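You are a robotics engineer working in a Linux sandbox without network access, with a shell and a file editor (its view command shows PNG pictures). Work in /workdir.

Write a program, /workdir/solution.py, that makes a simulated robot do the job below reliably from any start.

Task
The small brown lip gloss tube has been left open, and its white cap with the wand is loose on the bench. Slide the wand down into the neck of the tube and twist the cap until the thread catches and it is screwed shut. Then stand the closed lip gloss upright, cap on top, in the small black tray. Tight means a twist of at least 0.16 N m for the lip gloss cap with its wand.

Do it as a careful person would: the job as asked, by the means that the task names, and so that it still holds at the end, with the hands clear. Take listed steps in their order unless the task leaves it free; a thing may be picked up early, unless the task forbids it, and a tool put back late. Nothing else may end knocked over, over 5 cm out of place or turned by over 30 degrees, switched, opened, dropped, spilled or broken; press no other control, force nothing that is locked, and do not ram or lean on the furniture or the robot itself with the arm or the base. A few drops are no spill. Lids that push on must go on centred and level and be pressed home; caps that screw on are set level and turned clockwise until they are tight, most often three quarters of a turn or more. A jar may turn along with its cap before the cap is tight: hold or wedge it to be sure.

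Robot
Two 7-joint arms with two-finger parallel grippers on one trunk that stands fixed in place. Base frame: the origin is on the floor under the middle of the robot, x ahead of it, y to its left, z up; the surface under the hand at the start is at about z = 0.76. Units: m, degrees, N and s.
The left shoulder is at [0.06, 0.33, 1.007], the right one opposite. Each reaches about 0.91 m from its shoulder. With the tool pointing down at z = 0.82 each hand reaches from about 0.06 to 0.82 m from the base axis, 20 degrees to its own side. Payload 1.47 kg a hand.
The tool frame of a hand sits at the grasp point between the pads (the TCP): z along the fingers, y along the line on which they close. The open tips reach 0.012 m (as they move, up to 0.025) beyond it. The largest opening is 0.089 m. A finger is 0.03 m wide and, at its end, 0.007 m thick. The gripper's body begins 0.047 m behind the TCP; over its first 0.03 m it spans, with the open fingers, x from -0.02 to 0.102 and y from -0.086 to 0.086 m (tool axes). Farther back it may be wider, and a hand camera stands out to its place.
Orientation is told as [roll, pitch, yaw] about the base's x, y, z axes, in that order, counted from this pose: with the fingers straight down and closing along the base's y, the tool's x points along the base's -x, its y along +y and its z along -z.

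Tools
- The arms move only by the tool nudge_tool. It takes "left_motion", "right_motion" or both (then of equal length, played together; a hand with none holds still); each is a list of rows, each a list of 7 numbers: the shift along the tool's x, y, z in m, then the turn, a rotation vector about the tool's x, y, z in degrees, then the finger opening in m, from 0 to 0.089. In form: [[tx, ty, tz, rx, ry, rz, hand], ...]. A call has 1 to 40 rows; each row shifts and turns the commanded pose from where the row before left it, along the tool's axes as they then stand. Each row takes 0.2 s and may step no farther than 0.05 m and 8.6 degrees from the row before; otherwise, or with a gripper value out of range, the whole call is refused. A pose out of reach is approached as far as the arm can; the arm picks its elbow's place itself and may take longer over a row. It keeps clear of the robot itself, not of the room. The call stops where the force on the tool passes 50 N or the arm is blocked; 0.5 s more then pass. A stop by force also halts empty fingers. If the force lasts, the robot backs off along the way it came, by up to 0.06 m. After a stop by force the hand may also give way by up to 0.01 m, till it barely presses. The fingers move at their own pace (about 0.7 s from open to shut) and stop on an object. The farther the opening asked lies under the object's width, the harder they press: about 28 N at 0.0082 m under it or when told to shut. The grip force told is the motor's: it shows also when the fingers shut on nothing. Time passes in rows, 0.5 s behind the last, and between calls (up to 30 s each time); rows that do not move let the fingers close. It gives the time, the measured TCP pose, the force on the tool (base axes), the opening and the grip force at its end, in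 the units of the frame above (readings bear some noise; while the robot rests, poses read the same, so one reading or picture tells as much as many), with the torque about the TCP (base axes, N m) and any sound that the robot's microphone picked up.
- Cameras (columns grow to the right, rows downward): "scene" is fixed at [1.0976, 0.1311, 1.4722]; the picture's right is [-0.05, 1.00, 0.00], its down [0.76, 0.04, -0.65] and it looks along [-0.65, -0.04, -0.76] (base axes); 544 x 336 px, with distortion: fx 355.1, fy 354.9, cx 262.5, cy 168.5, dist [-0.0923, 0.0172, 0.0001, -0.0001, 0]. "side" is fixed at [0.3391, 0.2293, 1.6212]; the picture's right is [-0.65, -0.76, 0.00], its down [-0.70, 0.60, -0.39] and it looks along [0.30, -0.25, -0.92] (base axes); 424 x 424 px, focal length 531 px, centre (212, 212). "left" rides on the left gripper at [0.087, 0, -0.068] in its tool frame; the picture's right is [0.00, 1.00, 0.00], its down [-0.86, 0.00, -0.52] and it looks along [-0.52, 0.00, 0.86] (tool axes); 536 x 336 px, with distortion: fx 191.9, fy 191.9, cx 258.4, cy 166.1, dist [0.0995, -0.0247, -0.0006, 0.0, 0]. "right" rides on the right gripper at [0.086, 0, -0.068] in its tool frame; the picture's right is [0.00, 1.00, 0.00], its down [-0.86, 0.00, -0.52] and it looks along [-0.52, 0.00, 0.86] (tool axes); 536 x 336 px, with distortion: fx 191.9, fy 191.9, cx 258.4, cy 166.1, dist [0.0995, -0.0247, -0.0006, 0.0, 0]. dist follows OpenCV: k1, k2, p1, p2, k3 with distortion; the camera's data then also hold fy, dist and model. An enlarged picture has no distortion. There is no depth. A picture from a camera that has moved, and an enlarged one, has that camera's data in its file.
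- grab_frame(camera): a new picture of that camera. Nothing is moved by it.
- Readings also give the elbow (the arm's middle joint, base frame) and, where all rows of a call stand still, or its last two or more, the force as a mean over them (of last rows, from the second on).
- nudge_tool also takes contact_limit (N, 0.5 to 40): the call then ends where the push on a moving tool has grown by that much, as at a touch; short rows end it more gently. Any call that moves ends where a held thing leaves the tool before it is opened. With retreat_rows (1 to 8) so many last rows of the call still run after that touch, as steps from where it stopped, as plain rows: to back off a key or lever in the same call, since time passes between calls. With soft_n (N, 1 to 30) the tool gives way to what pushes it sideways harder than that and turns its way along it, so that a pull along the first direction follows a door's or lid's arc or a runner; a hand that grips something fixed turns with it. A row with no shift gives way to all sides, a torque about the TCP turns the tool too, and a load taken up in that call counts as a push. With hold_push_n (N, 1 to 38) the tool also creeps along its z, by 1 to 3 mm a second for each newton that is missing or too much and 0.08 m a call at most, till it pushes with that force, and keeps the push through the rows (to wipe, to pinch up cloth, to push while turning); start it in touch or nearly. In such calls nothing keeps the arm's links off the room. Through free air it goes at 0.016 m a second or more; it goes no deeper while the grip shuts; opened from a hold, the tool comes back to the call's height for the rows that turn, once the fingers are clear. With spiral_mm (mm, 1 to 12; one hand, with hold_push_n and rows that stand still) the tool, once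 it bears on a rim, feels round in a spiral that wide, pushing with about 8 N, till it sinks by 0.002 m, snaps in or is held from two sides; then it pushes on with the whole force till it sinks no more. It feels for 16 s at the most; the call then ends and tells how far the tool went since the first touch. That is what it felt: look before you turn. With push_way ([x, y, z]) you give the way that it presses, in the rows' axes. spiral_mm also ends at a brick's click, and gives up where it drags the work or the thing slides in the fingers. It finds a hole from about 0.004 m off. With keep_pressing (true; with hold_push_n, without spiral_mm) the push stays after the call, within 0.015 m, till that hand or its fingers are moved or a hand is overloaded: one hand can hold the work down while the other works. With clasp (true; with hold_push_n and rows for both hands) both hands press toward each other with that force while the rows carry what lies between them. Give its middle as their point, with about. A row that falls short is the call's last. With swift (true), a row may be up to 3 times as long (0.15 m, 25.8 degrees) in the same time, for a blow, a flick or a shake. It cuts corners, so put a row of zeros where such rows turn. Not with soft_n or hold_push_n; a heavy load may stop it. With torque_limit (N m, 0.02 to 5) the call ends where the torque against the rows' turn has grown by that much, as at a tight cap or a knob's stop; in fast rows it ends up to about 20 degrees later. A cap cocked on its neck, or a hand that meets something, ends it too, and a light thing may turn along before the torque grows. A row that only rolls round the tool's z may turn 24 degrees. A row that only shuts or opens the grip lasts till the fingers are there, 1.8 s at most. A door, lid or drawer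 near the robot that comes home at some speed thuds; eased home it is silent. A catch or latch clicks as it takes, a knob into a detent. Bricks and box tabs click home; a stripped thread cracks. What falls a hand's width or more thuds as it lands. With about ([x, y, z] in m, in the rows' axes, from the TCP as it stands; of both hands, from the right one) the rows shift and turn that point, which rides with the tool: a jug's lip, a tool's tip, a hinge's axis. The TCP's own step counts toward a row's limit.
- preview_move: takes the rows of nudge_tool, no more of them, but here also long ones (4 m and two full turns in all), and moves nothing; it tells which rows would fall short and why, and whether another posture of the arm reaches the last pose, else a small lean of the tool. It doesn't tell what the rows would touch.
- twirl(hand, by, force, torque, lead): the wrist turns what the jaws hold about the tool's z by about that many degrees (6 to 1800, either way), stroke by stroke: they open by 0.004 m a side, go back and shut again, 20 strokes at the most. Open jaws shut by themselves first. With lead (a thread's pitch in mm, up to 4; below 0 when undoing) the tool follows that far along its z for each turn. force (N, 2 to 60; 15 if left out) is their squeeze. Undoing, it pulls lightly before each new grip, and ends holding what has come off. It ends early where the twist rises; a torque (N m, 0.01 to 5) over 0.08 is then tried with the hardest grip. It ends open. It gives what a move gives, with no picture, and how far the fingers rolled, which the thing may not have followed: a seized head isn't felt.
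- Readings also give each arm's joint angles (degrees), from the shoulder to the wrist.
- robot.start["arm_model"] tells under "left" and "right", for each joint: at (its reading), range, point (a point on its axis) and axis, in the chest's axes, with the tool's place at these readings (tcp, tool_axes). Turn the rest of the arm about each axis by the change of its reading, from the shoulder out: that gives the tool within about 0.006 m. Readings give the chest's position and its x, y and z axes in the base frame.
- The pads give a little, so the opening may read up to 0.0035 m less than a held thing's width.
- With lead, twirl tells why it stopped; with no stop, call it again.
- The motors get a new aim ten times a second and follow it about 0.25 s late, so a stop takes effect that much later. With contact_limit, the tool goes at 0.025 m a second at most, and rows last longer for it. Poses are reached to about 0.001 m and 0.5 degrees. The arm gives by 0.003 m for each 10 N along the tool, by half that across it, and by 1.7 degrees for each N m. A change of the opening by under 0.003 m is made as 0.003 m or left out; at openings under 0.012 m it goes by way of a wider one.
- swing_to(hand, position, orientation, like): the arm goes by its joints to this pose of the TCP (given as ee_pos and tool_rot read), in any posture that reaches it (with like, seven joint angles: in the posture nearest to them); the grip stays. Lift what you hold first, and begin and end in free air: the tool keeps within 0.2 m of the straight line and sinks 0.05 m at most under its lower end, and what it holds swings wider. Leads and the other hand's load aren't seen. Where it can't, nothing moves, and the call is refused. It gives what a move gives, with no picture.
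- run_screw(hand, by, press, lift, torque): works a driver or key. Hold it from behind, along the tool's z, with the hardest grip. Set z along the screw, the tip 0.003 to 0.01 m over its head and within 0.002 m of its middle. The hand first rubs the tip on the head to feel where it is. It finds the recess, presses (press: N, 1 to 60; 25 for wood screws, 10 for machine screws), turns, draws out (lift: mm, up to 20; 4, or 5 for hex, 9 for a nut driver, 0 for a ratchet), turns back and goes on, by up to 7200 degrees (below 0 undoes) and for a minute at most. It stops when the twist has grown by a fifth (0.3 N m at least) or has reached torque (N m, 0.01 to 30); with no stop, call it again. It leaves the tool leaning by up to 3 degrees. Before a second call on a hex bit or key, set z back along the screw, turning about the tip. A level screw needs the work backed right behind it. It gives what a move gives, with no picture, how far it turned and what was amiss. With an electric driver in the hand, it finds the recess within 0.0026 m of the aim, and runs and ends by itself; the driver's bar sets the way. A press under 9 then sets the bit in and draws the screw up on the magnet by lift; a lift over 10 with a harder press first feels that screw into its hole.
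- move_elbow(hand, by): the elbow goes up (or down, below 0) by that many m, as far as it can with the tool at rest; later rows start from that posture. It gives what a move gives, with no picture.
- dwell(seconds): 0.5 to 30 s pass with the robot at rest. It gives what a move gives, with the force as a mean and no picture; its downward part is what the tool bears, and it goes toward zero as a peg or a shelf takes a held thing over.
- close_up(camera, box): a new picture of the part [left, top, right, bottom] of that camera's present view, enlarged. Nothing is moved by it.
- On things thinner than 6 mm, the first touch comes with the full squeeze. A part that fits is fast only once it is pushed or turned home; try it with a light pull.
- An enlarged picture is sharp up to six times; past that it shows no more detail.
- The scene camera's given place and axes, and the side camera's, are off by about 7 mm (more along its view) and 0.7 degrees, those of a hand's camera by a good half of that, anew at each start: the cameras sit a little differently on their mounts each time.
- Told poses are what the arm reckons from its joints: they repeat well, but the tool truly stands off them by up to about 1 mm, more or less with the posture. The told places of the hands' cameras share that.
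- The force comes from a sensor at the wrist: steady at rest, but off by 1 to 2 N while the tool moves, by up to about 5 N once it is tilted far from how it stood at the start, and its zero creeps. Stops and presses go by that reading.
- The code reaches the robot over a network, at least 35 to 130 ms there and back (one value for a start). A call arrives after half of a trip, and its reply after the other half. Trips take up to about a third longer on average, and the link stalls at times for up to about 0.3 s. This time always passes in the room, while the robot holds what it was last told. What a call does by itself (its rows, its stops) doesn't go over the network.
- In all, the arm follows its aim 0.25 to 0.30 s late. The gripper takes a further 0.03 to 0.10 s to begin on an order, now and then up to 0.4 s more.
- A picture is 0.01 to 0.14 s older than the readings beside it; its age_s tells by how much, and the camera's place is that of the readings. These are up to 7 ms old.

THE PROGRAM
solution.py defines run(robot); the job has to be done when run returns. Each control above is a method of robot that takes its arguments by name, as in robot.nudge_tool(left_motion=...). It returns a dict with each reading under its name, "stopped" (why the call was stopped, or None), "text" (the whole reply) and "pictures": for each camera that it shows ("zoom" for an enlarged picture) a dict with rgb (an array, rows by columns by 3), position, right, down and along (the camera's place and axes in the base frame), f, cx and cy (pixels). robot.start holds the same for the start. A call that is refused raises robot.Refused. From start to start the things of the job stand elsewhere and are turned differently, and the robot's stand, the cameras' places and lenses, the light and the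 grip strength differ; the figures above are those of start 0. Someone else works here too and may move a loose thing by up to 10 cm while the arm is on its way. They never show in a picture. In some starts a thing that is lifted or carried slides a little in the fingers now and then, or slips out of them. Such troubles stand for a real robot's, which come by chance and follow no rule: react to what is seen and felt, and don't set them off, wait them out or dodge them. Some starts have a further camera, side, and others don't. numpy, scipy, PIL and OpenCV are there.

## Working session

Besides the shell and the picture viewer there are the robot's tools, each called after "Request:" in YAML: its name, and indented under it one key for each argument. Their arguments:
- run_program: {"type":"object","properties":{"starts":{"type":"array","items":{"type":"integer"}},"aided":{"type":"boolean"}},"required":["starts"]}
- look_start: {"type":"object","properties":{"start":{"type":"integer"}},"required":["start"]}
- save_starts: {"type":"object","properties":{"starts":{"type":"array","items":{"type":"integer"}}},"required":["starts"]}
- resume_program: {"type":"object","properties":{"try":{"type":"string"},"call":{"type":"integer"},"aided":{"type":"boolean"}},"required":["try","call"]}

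Start 0 reads:
time_s: 0.0
left_ee_pos: [0.3745, 0.2715, 1.0698]
left_tool_rot: [0.0, 0.0, 0.0]
left_wrist_force: [0.0, 0.0, 0.0]
left_wrist_torque: [0.0, 0.0, 0.0]
left_width: 0.0887
left_gripper_force: 0.1
left_joint angles: [58.1, -39.5, -33.2, 127.6, -20.4, 87.2, -147.7]
left_elbow: [0.004, 0.4738, 1.261]
right_ee_pos: [0.4556, -0.0805, 1.0368]
right_tool_rot: [0.0, 0.0, 0.0]
right_wrist_force: [0.0, 0.0, 0.0]
right_wrist_torque: [0.0, 0.0, 0.0]
right_width: 0.0887
right_gripper_force: 0.1
right_joint angles: [28.1, -2.2, 4.1, 107.9, 0.1, 74.3, -147.9]
right_elbow: [0.094, -0.307, 1.302]
chest position: [-0.0001, 0.0002, 1.007]
chest axes: [[1.0, -0.0002, 0.0], [0.0002, 1.0, 0.0], [0.0, 0.0, 1.0]]
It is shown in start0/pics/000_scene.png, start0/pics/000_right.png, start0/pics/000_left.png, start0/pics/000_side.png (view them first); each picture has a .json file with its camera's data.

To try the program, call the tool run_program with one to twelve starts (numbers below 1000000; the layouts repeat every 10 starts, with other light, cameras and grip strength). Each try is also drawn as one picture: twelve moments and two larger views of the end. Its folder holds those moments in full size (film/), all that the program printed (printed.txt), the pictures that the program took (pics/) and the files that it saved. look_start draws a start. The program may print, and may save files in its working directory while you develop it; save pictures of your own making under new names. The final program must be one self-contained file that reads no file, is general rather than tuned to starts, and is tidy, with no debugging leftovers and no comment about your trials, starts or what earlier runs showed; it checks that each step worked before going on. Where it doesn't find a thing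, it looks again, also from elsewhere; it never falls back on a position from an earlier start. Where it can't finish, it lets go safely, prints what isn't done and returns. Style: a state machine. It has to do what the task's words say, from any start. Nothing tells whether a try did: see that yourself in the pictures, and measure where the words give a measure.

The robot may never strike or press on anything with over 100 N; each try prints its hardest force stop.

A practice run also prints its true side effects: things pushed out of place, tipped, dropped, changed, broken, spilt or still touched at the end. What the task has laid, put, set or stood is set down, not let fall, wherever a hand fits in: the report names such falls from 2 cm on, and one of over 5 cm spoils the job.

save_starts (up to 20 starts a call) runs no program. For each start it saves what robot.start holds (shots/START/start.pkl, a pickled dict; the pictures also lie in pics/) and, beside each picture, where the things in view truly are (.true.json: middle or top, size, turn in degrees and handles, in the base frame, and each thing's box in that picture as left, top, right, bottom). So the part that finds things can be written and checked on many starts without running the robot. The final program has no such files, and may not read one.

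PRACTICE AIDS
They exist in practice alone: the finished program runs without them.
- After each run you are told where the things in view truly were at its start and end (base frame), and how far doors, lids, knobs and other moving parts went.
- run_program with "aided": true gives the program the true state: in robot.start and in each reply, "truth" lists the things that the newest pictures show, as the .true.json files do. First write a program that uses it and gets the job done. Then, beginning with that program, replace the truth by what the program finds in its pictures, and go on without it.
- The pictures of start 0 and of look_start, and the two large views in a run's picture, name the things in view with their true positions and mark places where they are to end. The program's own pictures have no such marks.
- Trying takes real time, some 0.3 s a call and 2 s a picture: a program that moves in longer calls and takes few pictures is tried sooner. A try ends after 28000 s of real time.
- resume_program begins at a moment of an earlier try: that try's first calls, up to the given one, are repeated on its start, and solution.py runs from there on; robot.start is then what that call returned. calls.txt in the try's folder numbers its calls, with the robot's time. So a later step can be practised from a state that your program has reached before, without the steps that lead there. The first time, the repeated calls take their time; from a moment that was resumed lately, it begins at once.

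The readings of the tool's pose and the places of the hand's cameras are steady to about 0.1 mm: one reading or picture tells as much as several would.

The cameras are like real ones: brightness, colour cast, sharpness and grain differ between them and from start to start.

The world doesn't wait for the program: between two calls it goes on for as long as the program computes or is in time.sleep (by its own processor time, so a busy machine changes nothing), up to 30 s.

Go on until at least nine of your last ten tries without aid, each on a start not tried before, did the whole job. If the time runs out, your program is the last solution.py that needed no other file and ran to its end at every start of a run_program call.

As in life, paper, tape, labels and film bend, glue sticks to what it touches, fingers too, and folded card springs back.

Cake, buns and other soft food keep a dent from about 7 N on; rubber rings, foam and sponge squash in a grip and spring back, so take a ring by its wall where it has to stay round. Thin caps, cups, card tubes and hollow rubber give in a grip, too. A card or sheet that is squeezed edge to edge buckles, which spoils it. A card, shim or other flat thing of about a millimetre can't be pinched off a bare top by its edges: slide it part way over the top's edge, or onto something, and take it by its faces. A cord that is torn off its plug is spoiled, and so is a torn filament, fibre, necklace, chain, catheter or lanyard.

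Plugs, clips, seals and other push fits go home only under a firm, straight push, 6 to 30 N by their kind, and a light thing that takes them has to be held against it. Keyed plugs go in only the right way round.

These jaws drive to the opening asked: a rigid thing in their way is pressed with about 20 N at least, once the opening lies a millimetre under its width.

```bash
cd /workdir; ls -laR . | head -60; cat start0/pics/*.json; nproc; free -g; python3 -c "import cv2, scipy, numpy; print(cv2.__version__, scipy.__version__, numpy.__version__)"
```

```text
.:
total 16
drwxr-xr-x  4 agent agent 4096 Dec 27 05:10 .
drwxr-xr-x 22 root  root  4096 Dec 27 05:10 ..
drwxr-xr-x  2 agent agent 4096 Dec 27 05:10 pics
drwxr-xr-x  3 agent agent 4096 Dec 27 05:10 start0

./pics:
total 8
drwxr-xr-x 2 agent agent 4096 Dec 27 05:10 .
drwxr-xr-x 4 agent agent 4096 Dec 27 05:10 ..

./start0:
total 12
drwxr-xr-x 3 agent agent 4096 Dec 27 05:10 .
drwxr-xr-x 4 agent agent 4096 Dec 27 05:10 ..
drwxr-xr-x 2 agent agent 4096 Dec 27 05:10 pics

./start0/pics:
total 992
drwxr-xr-x 2 agent agent   4096 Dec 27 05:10 .
drwxr-xr-x 3 agent agent   4096 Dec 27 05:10 ..
-rw-r--r-- 1 agent agent    271 Jan  1  1970 000_left.json
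-rw-r--r-- 1 agent agent 205848 Jan  1  1970 000_left.png
-rw-r--r-- 1 agent agent    273 Jan  1  1970 000_right.json
-rw-r--r-- 1 agent agent 244988 Jan  1  1970 000_right.png
-rw-r--r-- 1 agent agent    277 Jan  1  1970 000_scene.json
-rw-r--r-- 1 agent agent 247719 Jan  1  1970 000_scene.png
-rw-r--r-- 1 agent agent    199 Jan  1  1970 000_side.json
-rw-r--r-- 1 agent agent 284075 Jan  1  1970 000_side.png
{"position": [0.2872, 0.2728, 1.1374], "right": [-0.0008, 1.0, 0.0004], "down": [0.8566, 0.0005, 0.5159], "along": [0.5159, 0.0008, -0.8566], "f": 191.9, "cx": 258.4, "cy": 166.1, "fy": 191.9, "dist": [0.0995, -0.0247, -0.0006, 0.0, 0], "model": "radial", "age_s": 0.031}{"position": [0.3684, -0.0798, 1.105], "right": [-0.0014, 1.0, -0.0013], "down": [0.8566, 0.0018, 0.5159], "along": [0.5159, -0.0004, -0.8566], "f": 191.9, "cx": 258.4, "cy": 166.1, "fy": 191.9, "dist": [0.0995, -0.0247, -0.0006, 0.0, 0], "model": "radial", "age_s": 0.044}{"position": [1.0976, 0.1311, 1.4722], "right": [-0.0537, 0.9986, 0.0], "down": [0.7553, 0.0406, -0.6542], "along": [-0.6532, -0.0352, -0.7563], "f": 355.1, "cx": 262.5, "cy": 168.5, "fy": 354.9, "dist": [-0.0923, 0.0172, 0.0001, -0.0001, 0], "model": "radial", "age_s": 0.073}{"position": [0.3391, 0.2293, 1.6212], "right": [-0.6478, -0.7618, 0.0], "down": [-0.7016, 0.5966, -0.3898], "along": [0.2969, -0.2525, -0.9209], "f": 530.6, "cx": 212.0, "cy": 212.0, "age_s": 0.083}2
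               total        used        free      shared  buff/cache   available
Mem:               3           0           3           0           0           3
Swap:              0           0           0
4.12.0 1.16.1 2.3.5
```

View /workdir/start0/pics/000_scene.png

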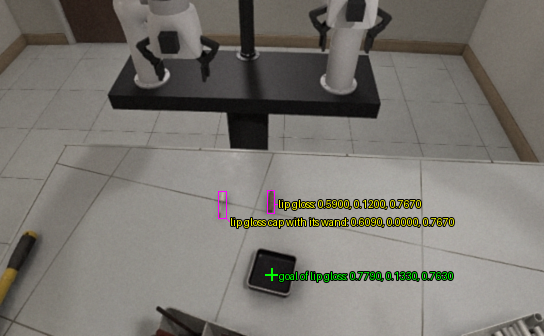

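View /workdir/start0/pics/000_right.png

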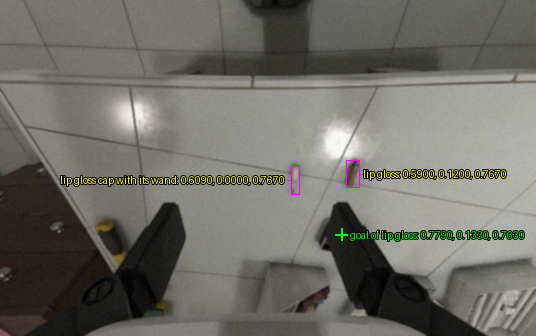

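View /workdir/start0/pics/000_left.png

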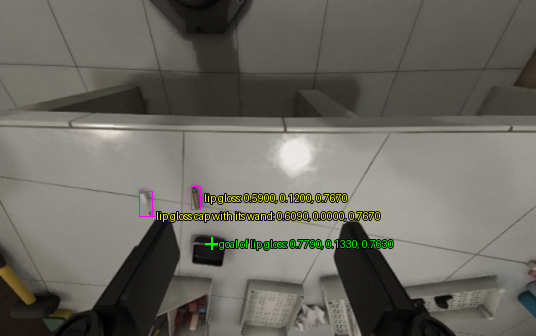

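View /workdir/start0/pics/000_side.png

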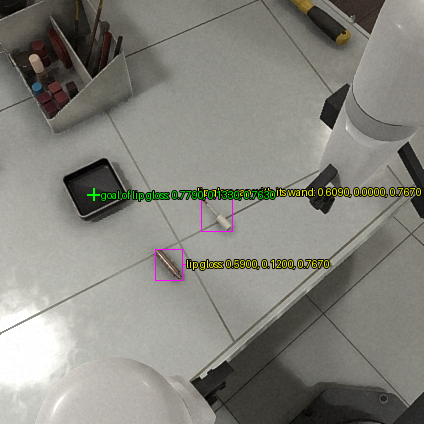

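Request:
save_starts:
  starts: [0,1,2,3,4,5,6,7,8,9,10,11,12,13,14,15,16,17,18,19]

```text
shots/0: start.pkl, pics/000_scene.true.json, pics/000_right.true.json, pics/000_left.true.json, pics/000_side.true.json
shots/1: start.pkl, pics/000_scene.true.json, pics/000_right.true.json, pics/000_left.true.json, pics/000_side.true.json
shots/2: start.pkl, pics/000_scene.true.json, pics/000_right.true.json, pics/000_left.true.json, pics/000_side.true.json
shots/3: start.pkl, pics/000_scene.true.json, pics/000_right.true.json, pics/000_left.true.json, pics/000_side.true.json
shots/4: start.pkl, pics/000_scene.true.json, pics/000_right.true.json, pics/000_left.true.json, pics/000_side.true.json
shots/5: start.pkl, pics/000_scene.true.json, pics/000_right.true.json, pics/000_left.true.json, pics/000_side.true.json
shots/6: start.pkl, pics/000_scene.true.json, pics/000_right.true.json, pics/000_left.true.json, pics/000_side.true.json
shots/7: start.pkl, pics/000_scene.true.json, pics/000_right.true.json, pics/000_left.true.json, pics/000_side.true.json
shots/8: start.pkl, pics/000_scene.true.json, pics/000_right.true.json, pics/000_left.true.json, pics/000_side.true.json
shots/9: start.pkl, pics/000_scene.true.json, pics/000_right.true.json, pics/000_left.true.json, pics/000_side.true.json
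shots/10: start.pkl, pics/000_scene.true.json, pics/000_right.true.json, pics/000_left.true.json, pics/000_side.true.json
shots/11: start.pkl, pics/000_scene.true.json, pics/000_right.true.json, pics/000_left.true.json, pics/000_side.true.json
shots/12: start.pkl, pics/000_scene.true.json, pics/000_right.true.json, pics/000_left.true.json, pics/000_side.true.json
shots/13: start.pkl, pics/000_scene.true.json, pics/000_right.true.json, pics/000_left.true.json, pics/000_side.true.json
shots/14: start.pkl, pics/000_scene.true.json, pics/000_right.true.json, pics/000_left.true.json, pics/000_side.true.json
shots/15: start.pkl, pics/000_scene.true.json, pics/000_right.true.json, pics/000_left.true.json, pics/000_side.true.json
shots/16: start.pkl, pics/000_scene.true.json, pics/000_right.true.json, pics/000_left.true.json, pics/000_side.true.json
shots/17: start.pkl, pics/000_scene.true.json, pics/000_right.true.json, pics/000_left.true.json, pics/000_side.true.json
shots/18: start.pkl, pics/000_scene.true.json, pics/000_right.true.json, pics/000_left.true.json, pics/000_side.true.json
shots/19: start.pkl, pics/000_scene.true.json, pics/000_right.true.json, pics/000_left.true.json, pics/000_side.true.json
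```

```bash
cd /workdir; ls shots/0 shots/0/pics; cat shots/0/pics/000_scene.true.json; echo; python3 -c "
import pickle, json
s=pickle.load(open('shots/0/start.pkl','rb'))
for k,v in s.items():
    if k=='pictures':
        for c,p in v.items(): print(c,{kk:(vv if kk!='rgb' else vv.shape) for kk,vv in p.items()})
    else: print(k,repr(v))
"
for i in $(seq 0 19); do echo $i; cat shots/$i/pics/000_scene.true.json; echo; done
```

```text
shots/0:
pics
start.pkl

shots/0/pics:
000_left.json
000_left.png
000_left.true.json
000_right.json
000_right.png
000_right.true.json
000_scene.json
000_scene.png
000_scene.true.json
000_side.json
000_side.png
000_side.true.json
{"time_s": 0.0, "things": [{"name": "lip gloss", "centre": [0.59, 0.12, 0.767], "size": [0.014, 0.014, 0.061], "yaw": -90.0, "tilt": 90, "foot_top_z": [0.76, 0.774], "box": [267, 190, 274, 213]}, {"name": "black make-up tray", "top": [0.779, 0.133, 0.763], "size": [0.08, 0.08], "yaw": -101.0}, {"name": "lip gloss cap with its wand", "centre": [0.609, 0.0, 0.767], "size": [0.014, 0.014, 0.074], "yaw": -90.0, "tilt": 90, "foot_top_z": [0.76, 0.774], "box": [218, 191, 226, 218]}]}
stopped None
text 'time_s: 0.0\nleft_ee_pos: [0.3745, 0.2715, 1.0698]\nleft_tool_rot: [0.0, 0.0, 0.0]\nleft_wrist_force: [0.0, 0.0, 0.0]\nleft_wrist_torque: [0.0, 0.0, 0.0]\nleft_width: 0.0887\nleft_gripper_force: 0.1\nleft_joint angles: [58.1, -39.5, -33.2, 127.6, -20.4, 87.2, -147.7]\nleft_elbow: [0.004, 0.4738, 1.261]\nright_ee_pos: [0.4556, -0.0805, 1.0368]\nright_tool_rot: [0.0, 0.0, 0.0]\nright_wrist_force: [0.0, 0.0, 0.0]\nright_wrist_torque: [0.0, 0.0, 0.0]\nright_width: 0.0887\nright_gripper_force: 0.1\nright_joint angles: [28.1, -2.2, 4.1, 107.9, 0.1, 74.3, -147.9]\nright_elbow: [0.094, -0.307, 1.302]\nchest position: [-0.0001,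 0.0002, 1.007]\nchest axes: [[1.0, -0.0002, 0.0], [0.0002, 1.0, 0.0], [0.0, 0.0, 1.0]]'
time_s 0.0
left_ee_pos [0.3745, 0.2715, 1.0698]
left_tool_rot [0.0, 0.0, 0.0]
left_wrist_force [0.0, 0.0, 0.0]
left_wrist_torque [0.0, 0.0, 0.0]
left_width 0.0887
left_gripper_force 0.1
left_joint angles [58.1, -39.5, -33.2, 127.6, -20.4, 87.2, -147.7]
left_elbow [0.004, 0.4738, 1.261]
right_ee_pos [0.4556, -0.0805, 1.0368]
right_tool_rot [0.0, 0.0, 0.0]
right_wrist_force [0.0, 0.0, 0.0]
right_wrist_torque [0.0, 0.0, 0.0]
right_width 0.0887
right_gripper_force 0.1
right_joint angles [28.1, -2.2, 4.1, 107.9, 0.1, 74.3, -147.9]
right_elbow [0.094, -0.307, 1.302]
chest position [-0.0001, 0.0002, 1.007]
chest axes [[1.0, -0.0002, 0.0], [0.0002, 1.0, 0.0], [0.0, 0.0, 1.0]]
scene {'position': array([1.0976, 0.1311, 1.4722]), 'right': array([-0.0537,  0.9986,  0.    ]), 'down': array([ 0.7553,  0.0406, -0.6542]), 'along': array([-0.6532, -0.0352, -0.7563]), 'f': 355.1, 'cx': 262.5, 'cy': 168.5, 'fy': 354.9, 'dist': array([-0.0923,  0.0172,  0.0001, -0.0001,  0.    ]), 'model': 'radial', 'age_s': 0.073, 'rgb': (336, 544, 3)}
right {'position': array([ 0.3684, -0.0798,  1.105 ]), 'right': array([-0.0014,  1.    , -0.0013]), 'down': array([0.8566, 0.0018, 0.5159]), 'along': array([ 5.159e-01, -4.000e-04, -8.566e-01]), 'f': 191.9, 'cx': 258.4, 'cy': 166.1, 'fy': 191.9, 'dist': array([ 0.0995, -0.0247, -0.0006,  0.    ,  0.    ]), 'model': 'radial', 'age_s': 0.044, 'rgb': (336, 536, 3)}
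left {'position': array([0.2872, 0.2728, 1.1374]), 'right': array([-8.e-04,  1.e+00,  4.e-04]), 'down': array([8.566e-01, 5.000e-04, 5.159e-01]), 'along': array([ 5.159e-01,  8.000e-04, -8.566e-01]), 'f': 191.9, 'cx': 258.4, 'cy': 166.1, 'fy': 191.9, 'dist': array([ 0.0995, -0.0247, -0.0006,  0.    ,  0.    ]), 'model': 'radial', 'age_s': 0.031, 'rgb': (336, 536, 3)}
side {'position': array([0.3391, 0.2293, 1.6212]), 'right': array([-0.6478, -0.7618,  0.    ]), 'down': array([-0.7016,  0.5966, -0.3898]), 'along': array([ 0.2969, -0.2525, -0.9209]), 'f': 530.6, 'cx': 212.0, 'cy': 212.0, 'age_s': 0.083, 'rgb': (424, 424, 3)}
arm_model {'left': {'at': [58.07, -39.46, -33.16, 127.61, -20.38, 87.17, -147.66], 'range': [[-175.0, 175.0], [-116.0, 118.0], [-175.0, 175.0], [-3.0, 181.0], [-175.0, 175.0], [-95.0, 178.0], [-175.0, 175.0]], 'point': [[0.06, 0.33, 0.0], [0.06, 0.33, 0.0], [-0.0385, 0.488, 0.2262], [0.0038, 0.4744, 0.2541], [0.3103, 0.3122, 0.3097], [0.3103, 0.3122, 0.3097], [0.3745, 0.2716, 0.2127]], 'axis': [[0.0, 0.0, -1.0], [0.8487, 0.5289, 0.0], [0.3361, -0.5394, -0.7721], [0.4871, 0.8012, -0.3476], [-0.8437, 0.5345, 0.0497], [0.5352, 0.8447, 0.0002], [0.0001, -0.0003, 1.0]], 'slides': [False, False, False, False, False, False, False], 'tcp': [0.3744, 0.2716, 0.0629], 'tool_axes': [[-1.0, 0.0003, 0.0001], [0.0003, 1.0, 0.0003], [-0.0001, 0.0003, -1.0]]}, 'right': {'at': [28.1, -2.2, 4.08, 107.9, 0.15, 74.32, -147.89], 'range': [[-175.0, 175.0], [-116.0, 118.0], [-175.0, 175.0], [-3.0, 181.0], [-175.0, 175.0], [-95.0, 178.0], [-175.0, 175.0]], 'point': [[0.06, -0.33, 0.0], [0.06, -0.33, 0.0], [0.0501, -0.3353, 0.2928], [0.0945, -0.3074, 0.2948], [0.3914, -0.1207, 0.2767], [0.3914, -0.1207, 0.2767], [0.4557, -0.0803, 0.1796]], 'axis': [[0.0, 0.0, 1.0], [-0.471, 0.8821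, 0.0], [-0.0338, -0.0181, 0.9993], [-0.5325, 0.8465, -0.0027], [0.8152, 0.512, -0.2708], [-0.5319, 0.8468, -0.0002], [-0.0002, -0.0004, -1.0]], 'slides': [False, False, False, False, False, False, False], 'tcp': [0.4557, -0.0803, 0.0298], 'tool_axes': [[-1.0, -0.0003, 0.0002], [-0.0003, 1.0, -0.0004], [-0.0002, -0.0004, -1.0]]}}
0
{"time_s": 0.0, "things": [{"name": "lip gloss", "centre": [0.59, 0.12, 0.767], "size": [0.014, 0.014, 0.061], "yaw": -90.0, "tilt": 90, "foot_top_z": [0.76, 0.774], "box": [267, 190, 274, 213]}, {"name": "black make-up tray", "top": [0.779, 0.133, 0.763], "size": [0.08, 0.08], "yaw": -101.0}, {"name": "lip gloss cap with its wand", "centre": [0.609, 0.0, 0.767], "size": [0.014, 0.014, 0.074], "yaw": -90.0, "tilt": 90, "foot_top_z": [0.76, 0.774], "box": [218, 191, 226, 218]}]}
1
{"time_s": 0.0, "things": [{"name": "lip gloss", "centre": [0.54, 0.07, 0.767], "size": [0.014, 0.014, 0.061], "yaw": -90.0, "tilt": 90, "foot_top_z": [0.76, 0.774], "box": [296, 195, 315, 218]}, {"name": "black make-up tray", "top": [0.681, 0.108, 0.763], "size": [0.08, 0.08], "yaw": 149.0}, {"name": "lip gloss cap with its wand", "centre": [0.559, -0.05, 0.767], "size": [0.014, 0.014, 0.074], "yaw": -90.0, "tilt": 90, "foot_top_z": [0.76, 0.774], "box": [239, 211, 255, 240]}, {"name": "eye pencil", "centre": [0.869, -0.068, 0.835], "size": [0.008, 0.008, 0.155], "yaw": -89.0, "tilt": 24, "foot_top_z": [0.763, 0.908], "box": [291, 317, 319, 349]}, {"name": "make-up tray", "centre": [0.681, 0.108, 0.772], "size": [0.092, 0.092, 0.024], "yaw": 149.0, "tilt": 0, "foot_top_z": [0.76, 0.784], "box": [331, 222, 390, 275]}, {"name": "lip crayon", "centre": [0.894, -0.067, 0.827], "size": [0.013, 0.013, 0.135], "yaw": -91.0, "tilt": 24, "foot_top_z": [0.763, 0.892]}, {"name":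 "blusher brush", "centre": [0.914, -0.071, 0.833], "size": [0.017, 0.017, 0.15], "yaw": -89.0, "tilt": 23, "foot_top_z": [0.761, 0.906]}, {"name": "slim lipstick cap", "centre": [0.886, 0.007, 0.828], "size": [0.017, 0.017, 0.03], "yaw": 170.0, "tilt": 0, "foot_top_z": [0.813, 0.843], "box": [372, 335, 393, 348]}, {"name": "liner brush", "centre": [0.945, -0.084, 0.847], "size": [0.006, 0.006, 0.183], "yaw": -89.0, "tilt": 25, "foot_top_z": [0.763, 0.931]}, {"name": "lipstick cap", "centre": [0.887, 0.031, 0.816], "size": [0.02, 0.02, 0.03], "yaw": 172.0, "tilt": 0, "foot_top_z": [0.801, 0.831], "box": [389, 334, 411, 348]}, {"name": "lipstick cap", "centre": [0.913, 0.027, 0.814], "size": [0.02, 0.02, 0.03], "yaw": 176.0, "tilt": 0, "foot_top_z": [0.799, 0.829]}, {"name": "lipstick cap", "centre": [0.888, 0.056, 0.806], "size": [0.02, 0.02, 0.03], "yaw": 174.0, "tilt": 0, "foot_top_z": [0.791, 0.821], "box": [405, 334, 427, 348]}]}
2
{"time_s": 0.0, "things": [{"name": "lip gloss", "centre": [0.59, 0.12, 0.767], "size": [0.014, 0.014, 0.061], "yaw": -90.0, "tilt": 90, "foot_top_z": [0.76, 0.774], "box": [240, 240, 264, 264]}, {"name": "black make-up tray", "top": [0.73, 0.092, 0.763], "size": [0.08, 0.08], "yaw": 177.0}, {"name": "lip gloss cap with its wand", "centre": [0.609, 0.0, 0.767], "size": [0.014, 0.014, 0.074], "yaw": -90.0, "tilt": 90, "foot_top_z": [0.76, 0.774], "box": [181, 220, 210, 244]}, {"name": "make-up tray", "centre": [0.73, 0.092, 0.772], "size": [0.092, 0.092, 0.024], "yaw": 177.0, "tilt": 0, "foot_top_z": [0.76, 0.784], "box": [147, 259, 225, 326]}]}
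3
{"time_s": 0.0, "things": [{"name": "lip gloss", "centre": [0.49, 0.02, 0.767], "size": [0.014, 0.014, 0.061], "yaw": -90.0, "tilt": 90, "foot_top_z": [0.76, 0.774], "box": [299, 240, 314, 268]}, {"name": "black make-up tray", "top": [0.597, -0.216, 0.763], "size": [0.08, 0.08], "yaw": -71.0}, {"name": "make-up tray", "centre": [0.597, -0.216, 0.772], "size": [0.092, 0.092, 0.024], "yaw": -71.0, "tilt": 0, "foot_top_z": [0.76, 0.784], "box": [144, 235, 200, 282]}, {"name": "lip gloss cap with its wand", "centre": [0.509, -0.1, 0.767], "size": [0.014, 0.014, 0.074], "yaw": -90.0, "tilt": 90, "foot_top_z": [0.76, 0.774], "box": [239, 228, 256, 258]}, {"name": "eye pencil", "centre": [0.819, -0.118, 0.835], "size": [0.008, 0.008, 0.155], "yaw": -89.0, "tilt": 24, "foot_top_z": [0.763, 0.908], "box": [119, 341, 130, 348]}, {"name": "lipstick cap", "centre": [0.838, 0.006, 0.806], "size": [0.02, 0.02, 0.03], "yaw": 174.0, "tilt": 0, "foot_top_z": [0.791, 0.821]}, {"name": "lipstick cap", "centre": [0.837, -0.019, 0.816], "size": [0.02, 0.02, 0.03], "yaw": 172.0, "tilt": 0, "foot_top_z": [0.801, 0.831]}, {"name": "slim lipstick cap", "centre": [0.836, -0.043, 0.828], "size": [0.017, 0.017, 0.03], "yaw": 170.0, "tilt": 0, "foot_top_z": [0.813, 0.843]}, {"name": "lipstick cap", "centre": [0.862, 0.003, 0.808], "size": [0.02, 0.02, 0.03], "yaw": 169.0, "tilt": 0, "foot_top_z": [0.793, 0.823]}, {"name": "blusher brush", "centre": [0.864, -0.121, 0.833], "size": [0.017, 0.017, 0.15], "yaw": -89.0, "tilt": 23, "foot_top_z": [0.761, 0.906]}, {"name": "lipstick cap", "centre": [0.863, -0.023, 0.814], "size": [0.02, 0.02, 0.03], "yaw": 176.0, "tilt": 0, "foot_top_z": [0.799, 0.829]}, {"name": "liner brush", "centre": [0.895, -0.134, 0.847], "size": [0.006, 0.006, 0.183], "yaw": -89.0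, "tilt": 25, "foot_top_z": [0.763, 0.931]}, {"name": "blue lip balm cap", "centre": [0.893, -0.001, 0.804], "size": [0.018, 0.018, 0.03], "yaw": 172.0, "tilt": 0, "foot_top_z": [0.789, 0.819]}, {"name": "mini mascara cap with its wand", "centre": [0.887, -0.026, 0.796], "size": [0.016, 0.016, 0.054], "yaw": 172.0, "tilt": 0, "foot_top_z": [0.769, 0.823]}]}
4
{"time_s": 0.0, "things": [{"name": "lip gloss", "centre": [0.49, 0.07, 0.767], "size": [0.014, 0.014, 0.061], "yaw": -90.0, "tilt": 90, "foot_top_z": [0.76, 0.774], "box": [312, 163, 322, 181]}, {"name": "black make-up tray", "top": [0.711, -0.216, 0.763], "size": [0.08, 0.08], "yaw": 123.0}, {"name": "lip gloss cap with its wand", "centre": [0.509, -0.05, 0.767], "size": [0.014, 0.014, 0.074], "yaw": -90.0, "tilt": 90, "foot_top_z": [0.76, 0.774], "box": [274, 176, 284, 199]}]}
5
{"time_s": 0.0, "things": [{"name": "lip gloss", "centre": [0.49, 0.02, 0.767], "size": [0.014, 0.014, 0.061], "yaw": -90.0, "tilt": 90, "foot_top_z": [0.76, 0.774], "box": [341, 236, 353, 265]}, {"name": "black make-up tray", "top": [0.581, -0.241, 0.763], "size": [0.08, 0.08], "yaw": -113.0}, {"name": "make-up tray", "centre": [0.581, -0.241, 0.772], "size": [0.092, 0.092, 0.024], "yaw": -113.0, "tilt": 0, "foot_top_z": [0.76, 0.784], "box": [152, 223, 224, 283]}, {"name": "lip gloss cap with its wand", "centre": [0.509, -0.1, 0.767], "size": [0.014, 0.014, 0.074], "yaw": -90.0, "tilt": 90, "foot_top_z": [0.76, 0.774], "box": [271, 227, 287, 258]}, {"name": "lipstick cap", "centre": [0.838, 0.006, 0.806], "size": [0.02, 0.02, 0.03], "yaw": 174.0, "tilt": 0, "foot_top_z": [0.791, 0.821]}, {"name": "lipstick cap", "centre": [0.837, -0.019, 0.816], "size": [0.02, 0.02, 0.03], "yaw": 172.0, "tilt": 0, "foot_top_z": [0.801, 0.831]}, {"name":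 "slim lipstick cap", "centre": [0.836, -0.043, 0.828], "size": [0.017, 0.017, 0.03], "yaw": 170.0, "tilt": 0, "foot_top_z": [0.813, 0.843]}, {"name": "rubber mallet", "centre": [0.78, -0.535, 0.789], "size": [0.319, 0.101, 0.058], "yaw": 2.0, "tilt": 0, "foot_top_z": [0.76, 0.818], "handles": [[0.68, -0.539, 0.775]], "box": [-25, 225, 40, 295]}, {"name": "lipstick cap", "centre": [0.862, 0.003, 0.808], "size": [0.02, 0.02, 0.03], "yaw": 169.0, "tilt": 0, "foot_top_z": [0.793, 0.823]}, {"name": "eye pencil", "centre": [0.819, -0.118, 0.835], "size": [0.008, 0.008, 0.155], "yaw": -89.0, "tilt": 24, "foot_top_z": [0.763, 0.908], "box": [157, 332, 173, 349]}, {"name": "lipstick cap", "centre": [0.863, -0.023, 0.814], "size": [0.02, 0.02, 0.03], "yaw": 176.0, "tilt": 0, "foot_top_z": [0.799, 0.829]}]}
6
{"time_s": 0.0, "things": [{"name": "lip gloss", "centre": [0.54, 0.12, 0.767], "size": [0.014, 0.014, 0.061], "yaw": -90.0, "tilt": 90, "foot_top_z": [0.76, 0.774], "box": [328, 169, 350, 185]}, {"name": "black make-up tray", "top": [0.658, -0.136, 0.763], "size": [0.08, 0.08], "yaw": 47.0}, {"name": "lip gloss cap with its wand", "centre": [0.559, 0.0, 0.767], "size": [0.014, 0.014, 0.074], "yaw": -90.0, "tilt": 90, "foot_top_z": [0.76, 0.774], "box": [293, 189, 317, 210]}, {"name": "make-up tray", "centre": [0.658, -0.136, 0.772], "size": [0.092, 0.092, 0.024], "yaw": 47.0, "tilt": 0, "foot_top_z": [0.76, 0.784], "box": [255, 229, 310, 278]}]}
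7
{"time_s": 0.0, "things": [{"name": "lip gloss", "centre": [0.49, 0.12, 0.767], "size": [0.014, 0.014, 0.061], "yaw": -90.0, "tilt": 90, "foot_top_z": [0.76, 0.774], "box": [255, 181, 278, 197]}, {"name": "black make-up tray", "top": [0.719, 0.065, 0.763], "size": [0.08, 0.08], "yaw": -34.0}, {"name": "lip gloss cap with its wand", "centre": [0.509, 0.0, 0.767], "size": [0.014, 0.014, 0.074], "yaw": -90.0, "tilt": 90, "foot_top_z": [0.76, 0.774], "box": [228, 221, 258, 240]}]}
8
{"time_s": 0.0, "things": [{"name": "lip gloss", "centre": [0.539, 0.07, 0.767], "size": [0.014, 0.014, 0.061], "yaw": -90.0, "tilt": 90, "foot_top_z": [0.76, 0.774], "box": [246, 204, 260, 229]}, {"name": "black make-up tray", "top": [0.667, 0.135, 0.763], "size": [0.08, 0.08], "yaw": 132.0}, {"name": "lip gloss cap with its wand", "centre": [0.559, -0.05, 0.767], "size": [0.014, 0.014, 0.074], "yaw": -90.0, "tilt": 90, "foot_top_z": [0.76, 0.774], "box": [189, 195, 207, 223]}, {"name": "make-up tray", "centre": [0.667, 0.135, 0.772], "size": [0.092, 0.092, 0.024], "yaw": 132.0, "tilt": 0, "foot_top_z": [0.76, 0.784], "box": [235, 245, 298, 306]}, {"name": "eye pencil", "centre": [0.869, -0.068, 0.835], "size": [0.008, 0.008, 0.155], "yaw": -89.0, "tilt": 24, "foot_top_z": [0.763, 0.908], "box": [64, 299, 114, 346]}]}
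9
{"time_s": 0.0, "things": [{"name": "lip gloss", "centre": [0.59, 0.07, 0.767], "size": [0.014, 0.014, 0.061], "yaw": -90.0, "tilt": 90, "foot_top_z": [0.76, 0.774], "box": [245, 200, 261, 222]}, {"name": "black make-up tray", "top": [0.726, 0.196, 0.763], "size": [0.08, 0.08], "yaw": 116.0}, {"name": "lip gloss cap with its wand", "centre": [0.609, -0.05, 0.767], "size": [0.014, 0.014, 0.074], "yaw": -90.0, "tilt": 90, "foot_top_z": [0.76, 0.774], "box": [192, 189, 212, 213]}, {"name": "make-up tray", "centre": [0.726, 0.196, 0.772], "size": [0.092, 0.092, 0.024], "yaw": 116.0, "tilt": 0, "foot_top_z": [0.76, 0.784], "box": [260, 252, 314, 303]}]}
10
{"time_s": 0.0, "things": [{"name": "lip gloss", "centre": [0.59, 0.12, 0.767], "size": [0.014, 0.014, 0.061], "yaw": -90.0, "tilt": 90, "foot_top_z": [0.76, 0.774], "box": [291, 189, 307, 211]}, {"name": "black make-up tray", "top": [0.779, 0.133, 0.763], "size": [0.08, 0.08], "yaw": -101.0}, {"name": "lip gloss cap with its wand", "centre": [0.609, 0.0, 0.767], "size": [0.014, 0.014, 0.074], "yaw": -90.0, "tilt": 90, "foot_top_z": [0.76, 0.774], "box": [244, 208, 260, 236]}, {"name": "eye pencil", "centre": [0.919, -0.018, 0.835], "size": [0.008, 0.008, 0.155], "yaw": -89.0, "tilt": 24, "foot_top_z": [0.763, 0.908], "box": [295, 337, 315, 351]}, {"name": "lip crayon", "centre": [0.944, -0.017, 0.827], "size": [0.013, 0.013, 0.135], "yaw": -91.0, "tilt": 24, "foot_top_z": [0.763, 0.892]}, {"name": "make-up tray", "centre": [0.779, 0.133, 0.772], "size": [0.092, 0.092, 0.024], "yaw": -101.0, "tilt": 0, "foot_top_z": [0.76, 0.784], "box": [318, 240, 376, 291]}, {"name": "blusher brush", "centre": [0.964, -0.021, 0.833], "size": [0.017, 0.017, 0.15], "yaw": -89.0, "tilt": 23, "foot_top_z": [0.761, 0.906]}]}
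11
{"time_s": 0.0, "things": [{"name": "lip gloss", "centre": [0.54, 0.07, 0.767], "size": [0.014, 0.014, 0.061], "yaw": -90.0, "tilt": 90, "foot_top_z": [0.76, 0.774], "box": [235, 199, 247, 224]}, {"name": "black make-up tray", "top": [0.681, 0.108, 0.763], "size": [0.08, 0.08], "yaw": 149.0}, {"name": "lip gloss cap with its wand", "centre": [0.559, -0.05, 0.767], "size": [0.014, 0.014, 0.074], "yaw": -90.0, "tilt": 90, "foot_top_z": [0.76, 0.774], "box": [181, 192, 197, 219]}, {"name": "make-up tray", "centre": [0.681, 0.108, 0.772], "size": [0.092, 0.092, 0.024], "yaw": 149.0, "tilt": 0, "foot_top_z": [0.76, 0.784], "box": [206, 240, 269, 302]}]}
12
{"time_s": 0.0, "things": [{"name": "lip gloss", "centre": [0.589, 0.12, 0.767], "size": [0.014, 0.014, 0.061], "yaw": -90.0, "tilt": 90, "foot_top_z": [0.76, 0.774], "box": [293, 189, 315, 214]}, {"name": "black make-up tray", "top": [0.73, 0.092, 0.763], "size": [0.08, 0.08], "yaw": 177.0}, {"name": "lip gloss cap with its wand", "centre": [0.609, 0.0, 0.767], "size": [0.014, 0.014, 0.074], "yaw": -90.0, "tilt": 90, "foot_top_z": [0.76, 0.774], "box": [247, 222, 272, 253]}, {"name": "make-up tray", "centre": [0.73, 0.092, 0.772], "size": [0.092, 0.092, 0.024], "yaw": 177.0, "tilt": 0, "foot_top_z": [0.76, 0.784], "box": [306, 228, 373, 292]}]}
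13
{"time_s": 0.0, "things": [{"name": "lip gloss", "centre": [0.489, 0.02, 0.767], "size": [0.014, 0.014, 0.061], "yaw": -90.0, "tilt": 90, "foot_top_z": [0.76, 0.774], "box": [329, 213, 337, 241]}, {"name": "black make-up tray", "top": [0.597, -0.216, 0.763], "size": [0.08, 0.08], "yaw": -71.0}, {"name": "make-up tray", "centre": [0.597, -0.216, 0.772], "size": [0.092, 0.092, 0.024], "yaw": -71.0, "tilt": 0, "foot_top_z": [0.76, 0.784], "box": [167, 237, 229, 296]}, {"name": "lip gloss cap with its wand", "centre": [0.509, -0.1, 0.767], "size": [0.014, 0.014, 0.074], "yaw": -90.0, "tilt": 90, "foot_top_z": [0.76, 0.774], "box": [265, 215, 272, 248]}]}
14
{"time_s": 0.0, "things": [{"name": "lip gloss", "centre": [0.49, 0.07, 0.767], "size": [0.014, 0.014, 0.061], "yaw": -90.0, "tilt": 90, "foot_top_z": [0.76, 0.774], "box": [324, 224, 339, 249]}, {"name": "black make-up tray", "top": [0.711, -0.216, 0.763], "size": [0.08, 0.08], "yaw": 123.0}, {"name": "lip gloss cap with its wand", "centre": [0.509, -0.05, 0.767], "size": [0.014, 0.014, 0.074], "yaw": -90.0, "tilt": 90, "foot_top_z": [0.76, 0.774], "box": [269, 209, 286, 236]}, {"name": "lipstick cap", "centre": [0.838, 0.056, 0.806], "size": [0.02, 0.02, 0.03], "yaw": 174.0, "tilt": 0, "foot_top_z": [0.791, 0.821]}, {"name": "lipstick cap", "centre": [0.837, 0.031, 0.816], "size": [0.02, 0.02, 0.03], "yaw": 172.0, "tilt": 0, "foot_top_z": [0.801, 0.831]}, {"name": "slim lipstick cap", "centre": [0.836, 0.007, 0.828], "size": [0.017, 0.017, 0.03], "yaw": 170.0, "tilt": 0, "foot_top_z": [0.813, 0.843], "box": [216, 345, 226, 349]}, {"name": "lipstick cap", "centre": [0.862, 0.053, 0.808], "size": [0.02, 0.02, 0.03], "yaw": 169.0, "tilt": 0, "foot_top_z": [0.793, 0.823]}, {"name": "lipstick cap", "centre": [0.863, 0.027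, 0.814], "size": [0.02, 0.02, 0.03], "yaw": 176.0, "tilt": 0, "foot_top_z": [0.799, 0.829]}, {"name": "eye pencil", "centre": [0.819, -0.068, 0.835], "size": [0.008, 0.008, 0.155], "yaw": -89.0, "tilt": 24, "foot_top_z": [0.763, 0.908], "box": [163, 289, 198, 342]}, {"name": "make-up tray", "centre": [0.711, -0.216, 0.772], "size": [0.092, 0.092, 0.024], "yaw": 123.0, "tilt": 0, "foot_top_z": [0.76, 0.784], "box": [132, 238, 183, 287]}]}
15
{"time_s": 0.0, "things": [{"name": "lip gloss", "centre": [0.49, 0.02, 0.767], "size": [0.014, 0.014, 0.061], "yaw": -90.0, "tilt": 90, "foot_top_z": [0.76, 0.774], "box": [327, 182, 345, 201]}, {"name": "black make-up tray", "top": [0.581, -0.241, 0.763], "size": [0.08, 0.08], "yaw": -113.0}, {"name": "lip gloss cap with its wand", "centre": [0.509, -0.1, 0.767], "size": [0.014, 0.014, 0.074], "yaw": -90.0, "tilt": 90, "foot_top_z": [0.76, 0.774], "box": [285, 200, 304, 225]}, {"name": "make-up tray", "centre": [0.581, -0.241, 0.772], "size": [0.092, 0.092, 0.024], "yaw": -113.0, "tilt": 0, "foot_top_z": [0.76, 0.784], "box": [226, 235, 277, 283]}, {"name": "lipstick cap", "centre": [0.838, 0.006, 0.806], "size": [0.02, 0.02, 0.03], "yaw": 174.0, "tilt": 0, "foot_top_z": [0.791, 0.821], "box": [446, 292, 462, 311]}, {"name": "lipstick cap", "centre": [0.837, -0.019, 0.816], "size": [0.02, 0.02, 0.03], "yaw": 172.0, "tilt": 0, "foot_top_z": [0.801, 0.831], "box": [437, 294, 453, 318]}]}
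16
{"time_s": 0.0, "things": [{"name": "lip gloss", "centre": [0.54, 0.12, 0.767], "size": [0.014, 0.014, 0.061], "yaw": -90.0, "tilt": 90, "foot_top_z": [0.76, 0.774], "box": [311, 176, 326, 196]}, {"name": "black make-up tray", "top": [0.658, -0.136, 0.763], "size": [0.08, 0.08], "yaw": 47.0}, {"name": "make-up tray", "centre": [0.658, -0.136, 0.772], "size": [0.092, 0.092, 0.024], "yaw": 47.0, "tilt": 0, "foot_top_z": [0.76, 0.784], "box": [210, 234, 263, 286]}, {"name": "lip gloss cap with its wand", "centre": [0.559, 0.0, 0.767], "size": [0.014, 0.014, 0.074], "yaw": -90.0, "tilt": 90, "foot_top_z": [0.76, 0.774], "box": [269, 193, 284, 219]}, {"name": "eye pencil", "centre": [0.869, -0.018, 0.835], "size": [0.008, 0.008, 0.155], "yaw": -89.0, "tilt": 24, "foot_top_z": [0.763, 0.908], "box": [322, 314, 347, 333]}, {"name": "lip crayon", "centre": [0.894, -0.017, 0.827], "size": [0.013, 0.013, 0.135], "yaw": -91.0, "tilt": 24, "foot_top_z": [0.763, 0.892], "box": [330, 334, 350, 343]}]}
17
{"time_s": 0.0, "things": [{"name": "lip gloss", "centre": [0.49, 0.12, 0.767], "size": [0.014, 0.014, 0.061], "yaw": -90.0, "tilt": 90, "foot_top_z": [0.76, 0.774], "box": [285, 212, 305, 235]}, {"name": "black make-up tray", "top": [0.719, 0.065, 0.763], "size": [0.08, 0.08], "yaw": -34.0}, {"name": "lip gloss cap with its wand", "centre": [0.509, 0.0, 0.767], "size": [0.014, 0.014, 0.074], "yaw": -90.0, "tilt": 90, "foot_top_z": [0.76, 0.774], "box": [235, 191, 258, 214]}, {"name": "make-up tray", "centre": [0.719, 0.065, 0.772], "size": [0.092, 0.092, 0.024], "yaw": -34.0, "tilt": 0, "foot_top_z": [0.76, 0.784], "box": [176, 260, 235, 319]}, {"name": "lipstick cap", "centre": [0.838, 0.106, 0.806], "size": [0.02, 0.02, 0.03], "yaw": 174.0, "tilt": 0, "foot_top_z": [0.791, 0.821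], "box": [164, 338, 181, 348]}, {"name": "lipstick cap", "centre": [0.837, 0.081, 0.816], "size": [0.02, 0.02, 0.03], "yaw": 172.0, "tilt": 0, "foot_top_z": [0.801, 0.831], "box": [153, 326, 171, 348]}, {"name": "slim lipstick cap", "centre": [0.836, 0.057, 0.828], "size": [0.017, 0.017, 0.03], "yaw": 170.0, "tilt": 0, "foot_top_z": [0.813, 0.843], "box": [142, 316, 159, 335]}, {"name": "lipstick cap", "centre": [0.862, 0.103, 0.808], "size": [0.02, 0.02, 0.03], "yaw": 169.0, "tilt": 0, "foot_top_z": [0.793, 0.823]}, {"name": "eye pencil", "centre": [0.819, -0.018, 0.835], "size": [0.008, 0.008, 0.155], "yaw": -89.0, "tilt": 24, "foot_top_z": [0.763, 0.908], "box": [103, 256, 137, 305]}, {"name": "lipstick cap", "centre": [0.863, 0.077, 0.814], "size": [0.02, 0.02, 0.03], "yaw": 176.0, "tilt": 0, "foot_top_z": [0.799, 0.829], "box": [139, 337, 157, 348]}]}
18
{"time_s": 0.0, "things": [{"name": "lip gloss", "centre": [0.54, 0.07, 0.767], "size": [0.014, 0.014, 0.061], "yaw": -90.0, "tilt": 90, "foot_top_z": [0.76, 0.774], "box": [284, 249, 316, 261]}, {"name": "black make-up tray", "top": [0.667, 0.135, 0.763], "size": [0.08, 0.08], "yaw": 132.0}, {"name": "lip gloss cap with its wand", "centre": [0.559, -0.05, 0.767], "size": [0.014, 0.014, 0.074], "yaw": -90.0, "tilt": 90, "foot_top_z": [0.76, 0.774], "box": [271, 291, 316, 307]}, {"name": "make-up tray", "centre": [0.667, 0.135, 0.772], "size": [0.092, 0.092, 0.024], "yaw": 132.0, "tilt": 0, "foot_top_z": [0.76, 0.784], "box": [341, 223, 405, 268]}]}
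19
{"time_s": 0.0, "things": [{"name": "lip gloss", "centre": [0.59, 0.07, 0.767], "size": [0.014, 0.014, 0.061], "yaw": -90.0, "tilt": 90, "foot_top_z": [0.76, 0.774], "box": [236, 204, 260, 222]}, {"name": "black make-up tray", "top": [0.726, 0.196, 0.763], "size": [0.08, 0.08], "yaw": 116.0}, {"name": "lip gloss cap with its wand", "centre": [0.609, -0.05, 0.767], "size": [0.014, 0.014, 0.074], "yaw": -90.0, "tilt": 90, "foot_top_z": [0.76, 0.774], "box": [199, 172, 226, 191]}, {"name": "make-up tray", "centre": [0.726, 0.196, 0.772], "size": [0.092, 0.092, 0.024], "yaw": 116.0, "tilt": 0, "foot_top_z": [0.76, 0.784], "box": [203, 262, 262, 321]}, {"name": "eye pencil", "centre": [0.919, -0.068, 0.835], "size": [0.008, 0.008, 0.155], "yaw": -89.0, "tilt": 24, "foot_top_z": [0.763, 0.908], "box": [58, 207, 86, 248]}, {"name": "lip crayon", "centre": [0.944, -0.067, 0.827], "size": [0.013, 0.013, 0.135], "yaw": -91.0, "tilt": 24, "foot_top_z": [0.763, 0.892], "box": [45, 222, 77, 254]}, {"name": "blusher brush", "centre": [0.964, -0.071, 0.833], "size": [0.017, 0.017, 0.15], "yaw": -89.0, "tilt": 23, "foot_top_z": [0.761, 0.906], "box": [34, 221, 66, 259]}, {"name": "slim lipstick cap", "centre": [0.936, 0.007, 0.828], "size": [0.017, 0.017, 0.03], "yaw": 170.0, "tilt": 0, "foot_top_z": [0.813, 0.843], "box": [79, 264, 95, 279]}, {"name": "liner brush", "centre": [0.995, -0.084, 0.847], "size": [0.006, 0.006, 0.183], "yaw": -89.0, "tilt": 25, "foot_top_z": [0.763, 0.931], "box": [11, 216, 50, 266]}, {"name": "slim lipstick", "centre": [0.936, 0.007, 0.8], "size": [0.016, 0.016, 0.074], "yaw": 170.0, "tilt": 0, "foot_top_z": [0.763, 0.837], "box": [93, 269, 101, 281]}, {"name": "lipstick cap", "centre": [0.937, 0.031, 0.816], "size": [0.02, 0.02, 0.03], "yaw": 172.0, "tilt":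 0, "foot_top_z": [0.801, 0.831], "box": [85, 275, 103, 292]}, {"name": "lipstick cap", "centre": [0.963, 0.027, 0.814], "size": [0.02, 0.02, 0.03], "yaw": 176.0, "tilt": 0, "foot_top_z": [0.799, 0.829], "box": [72, 282, 90, 299]}]}
```

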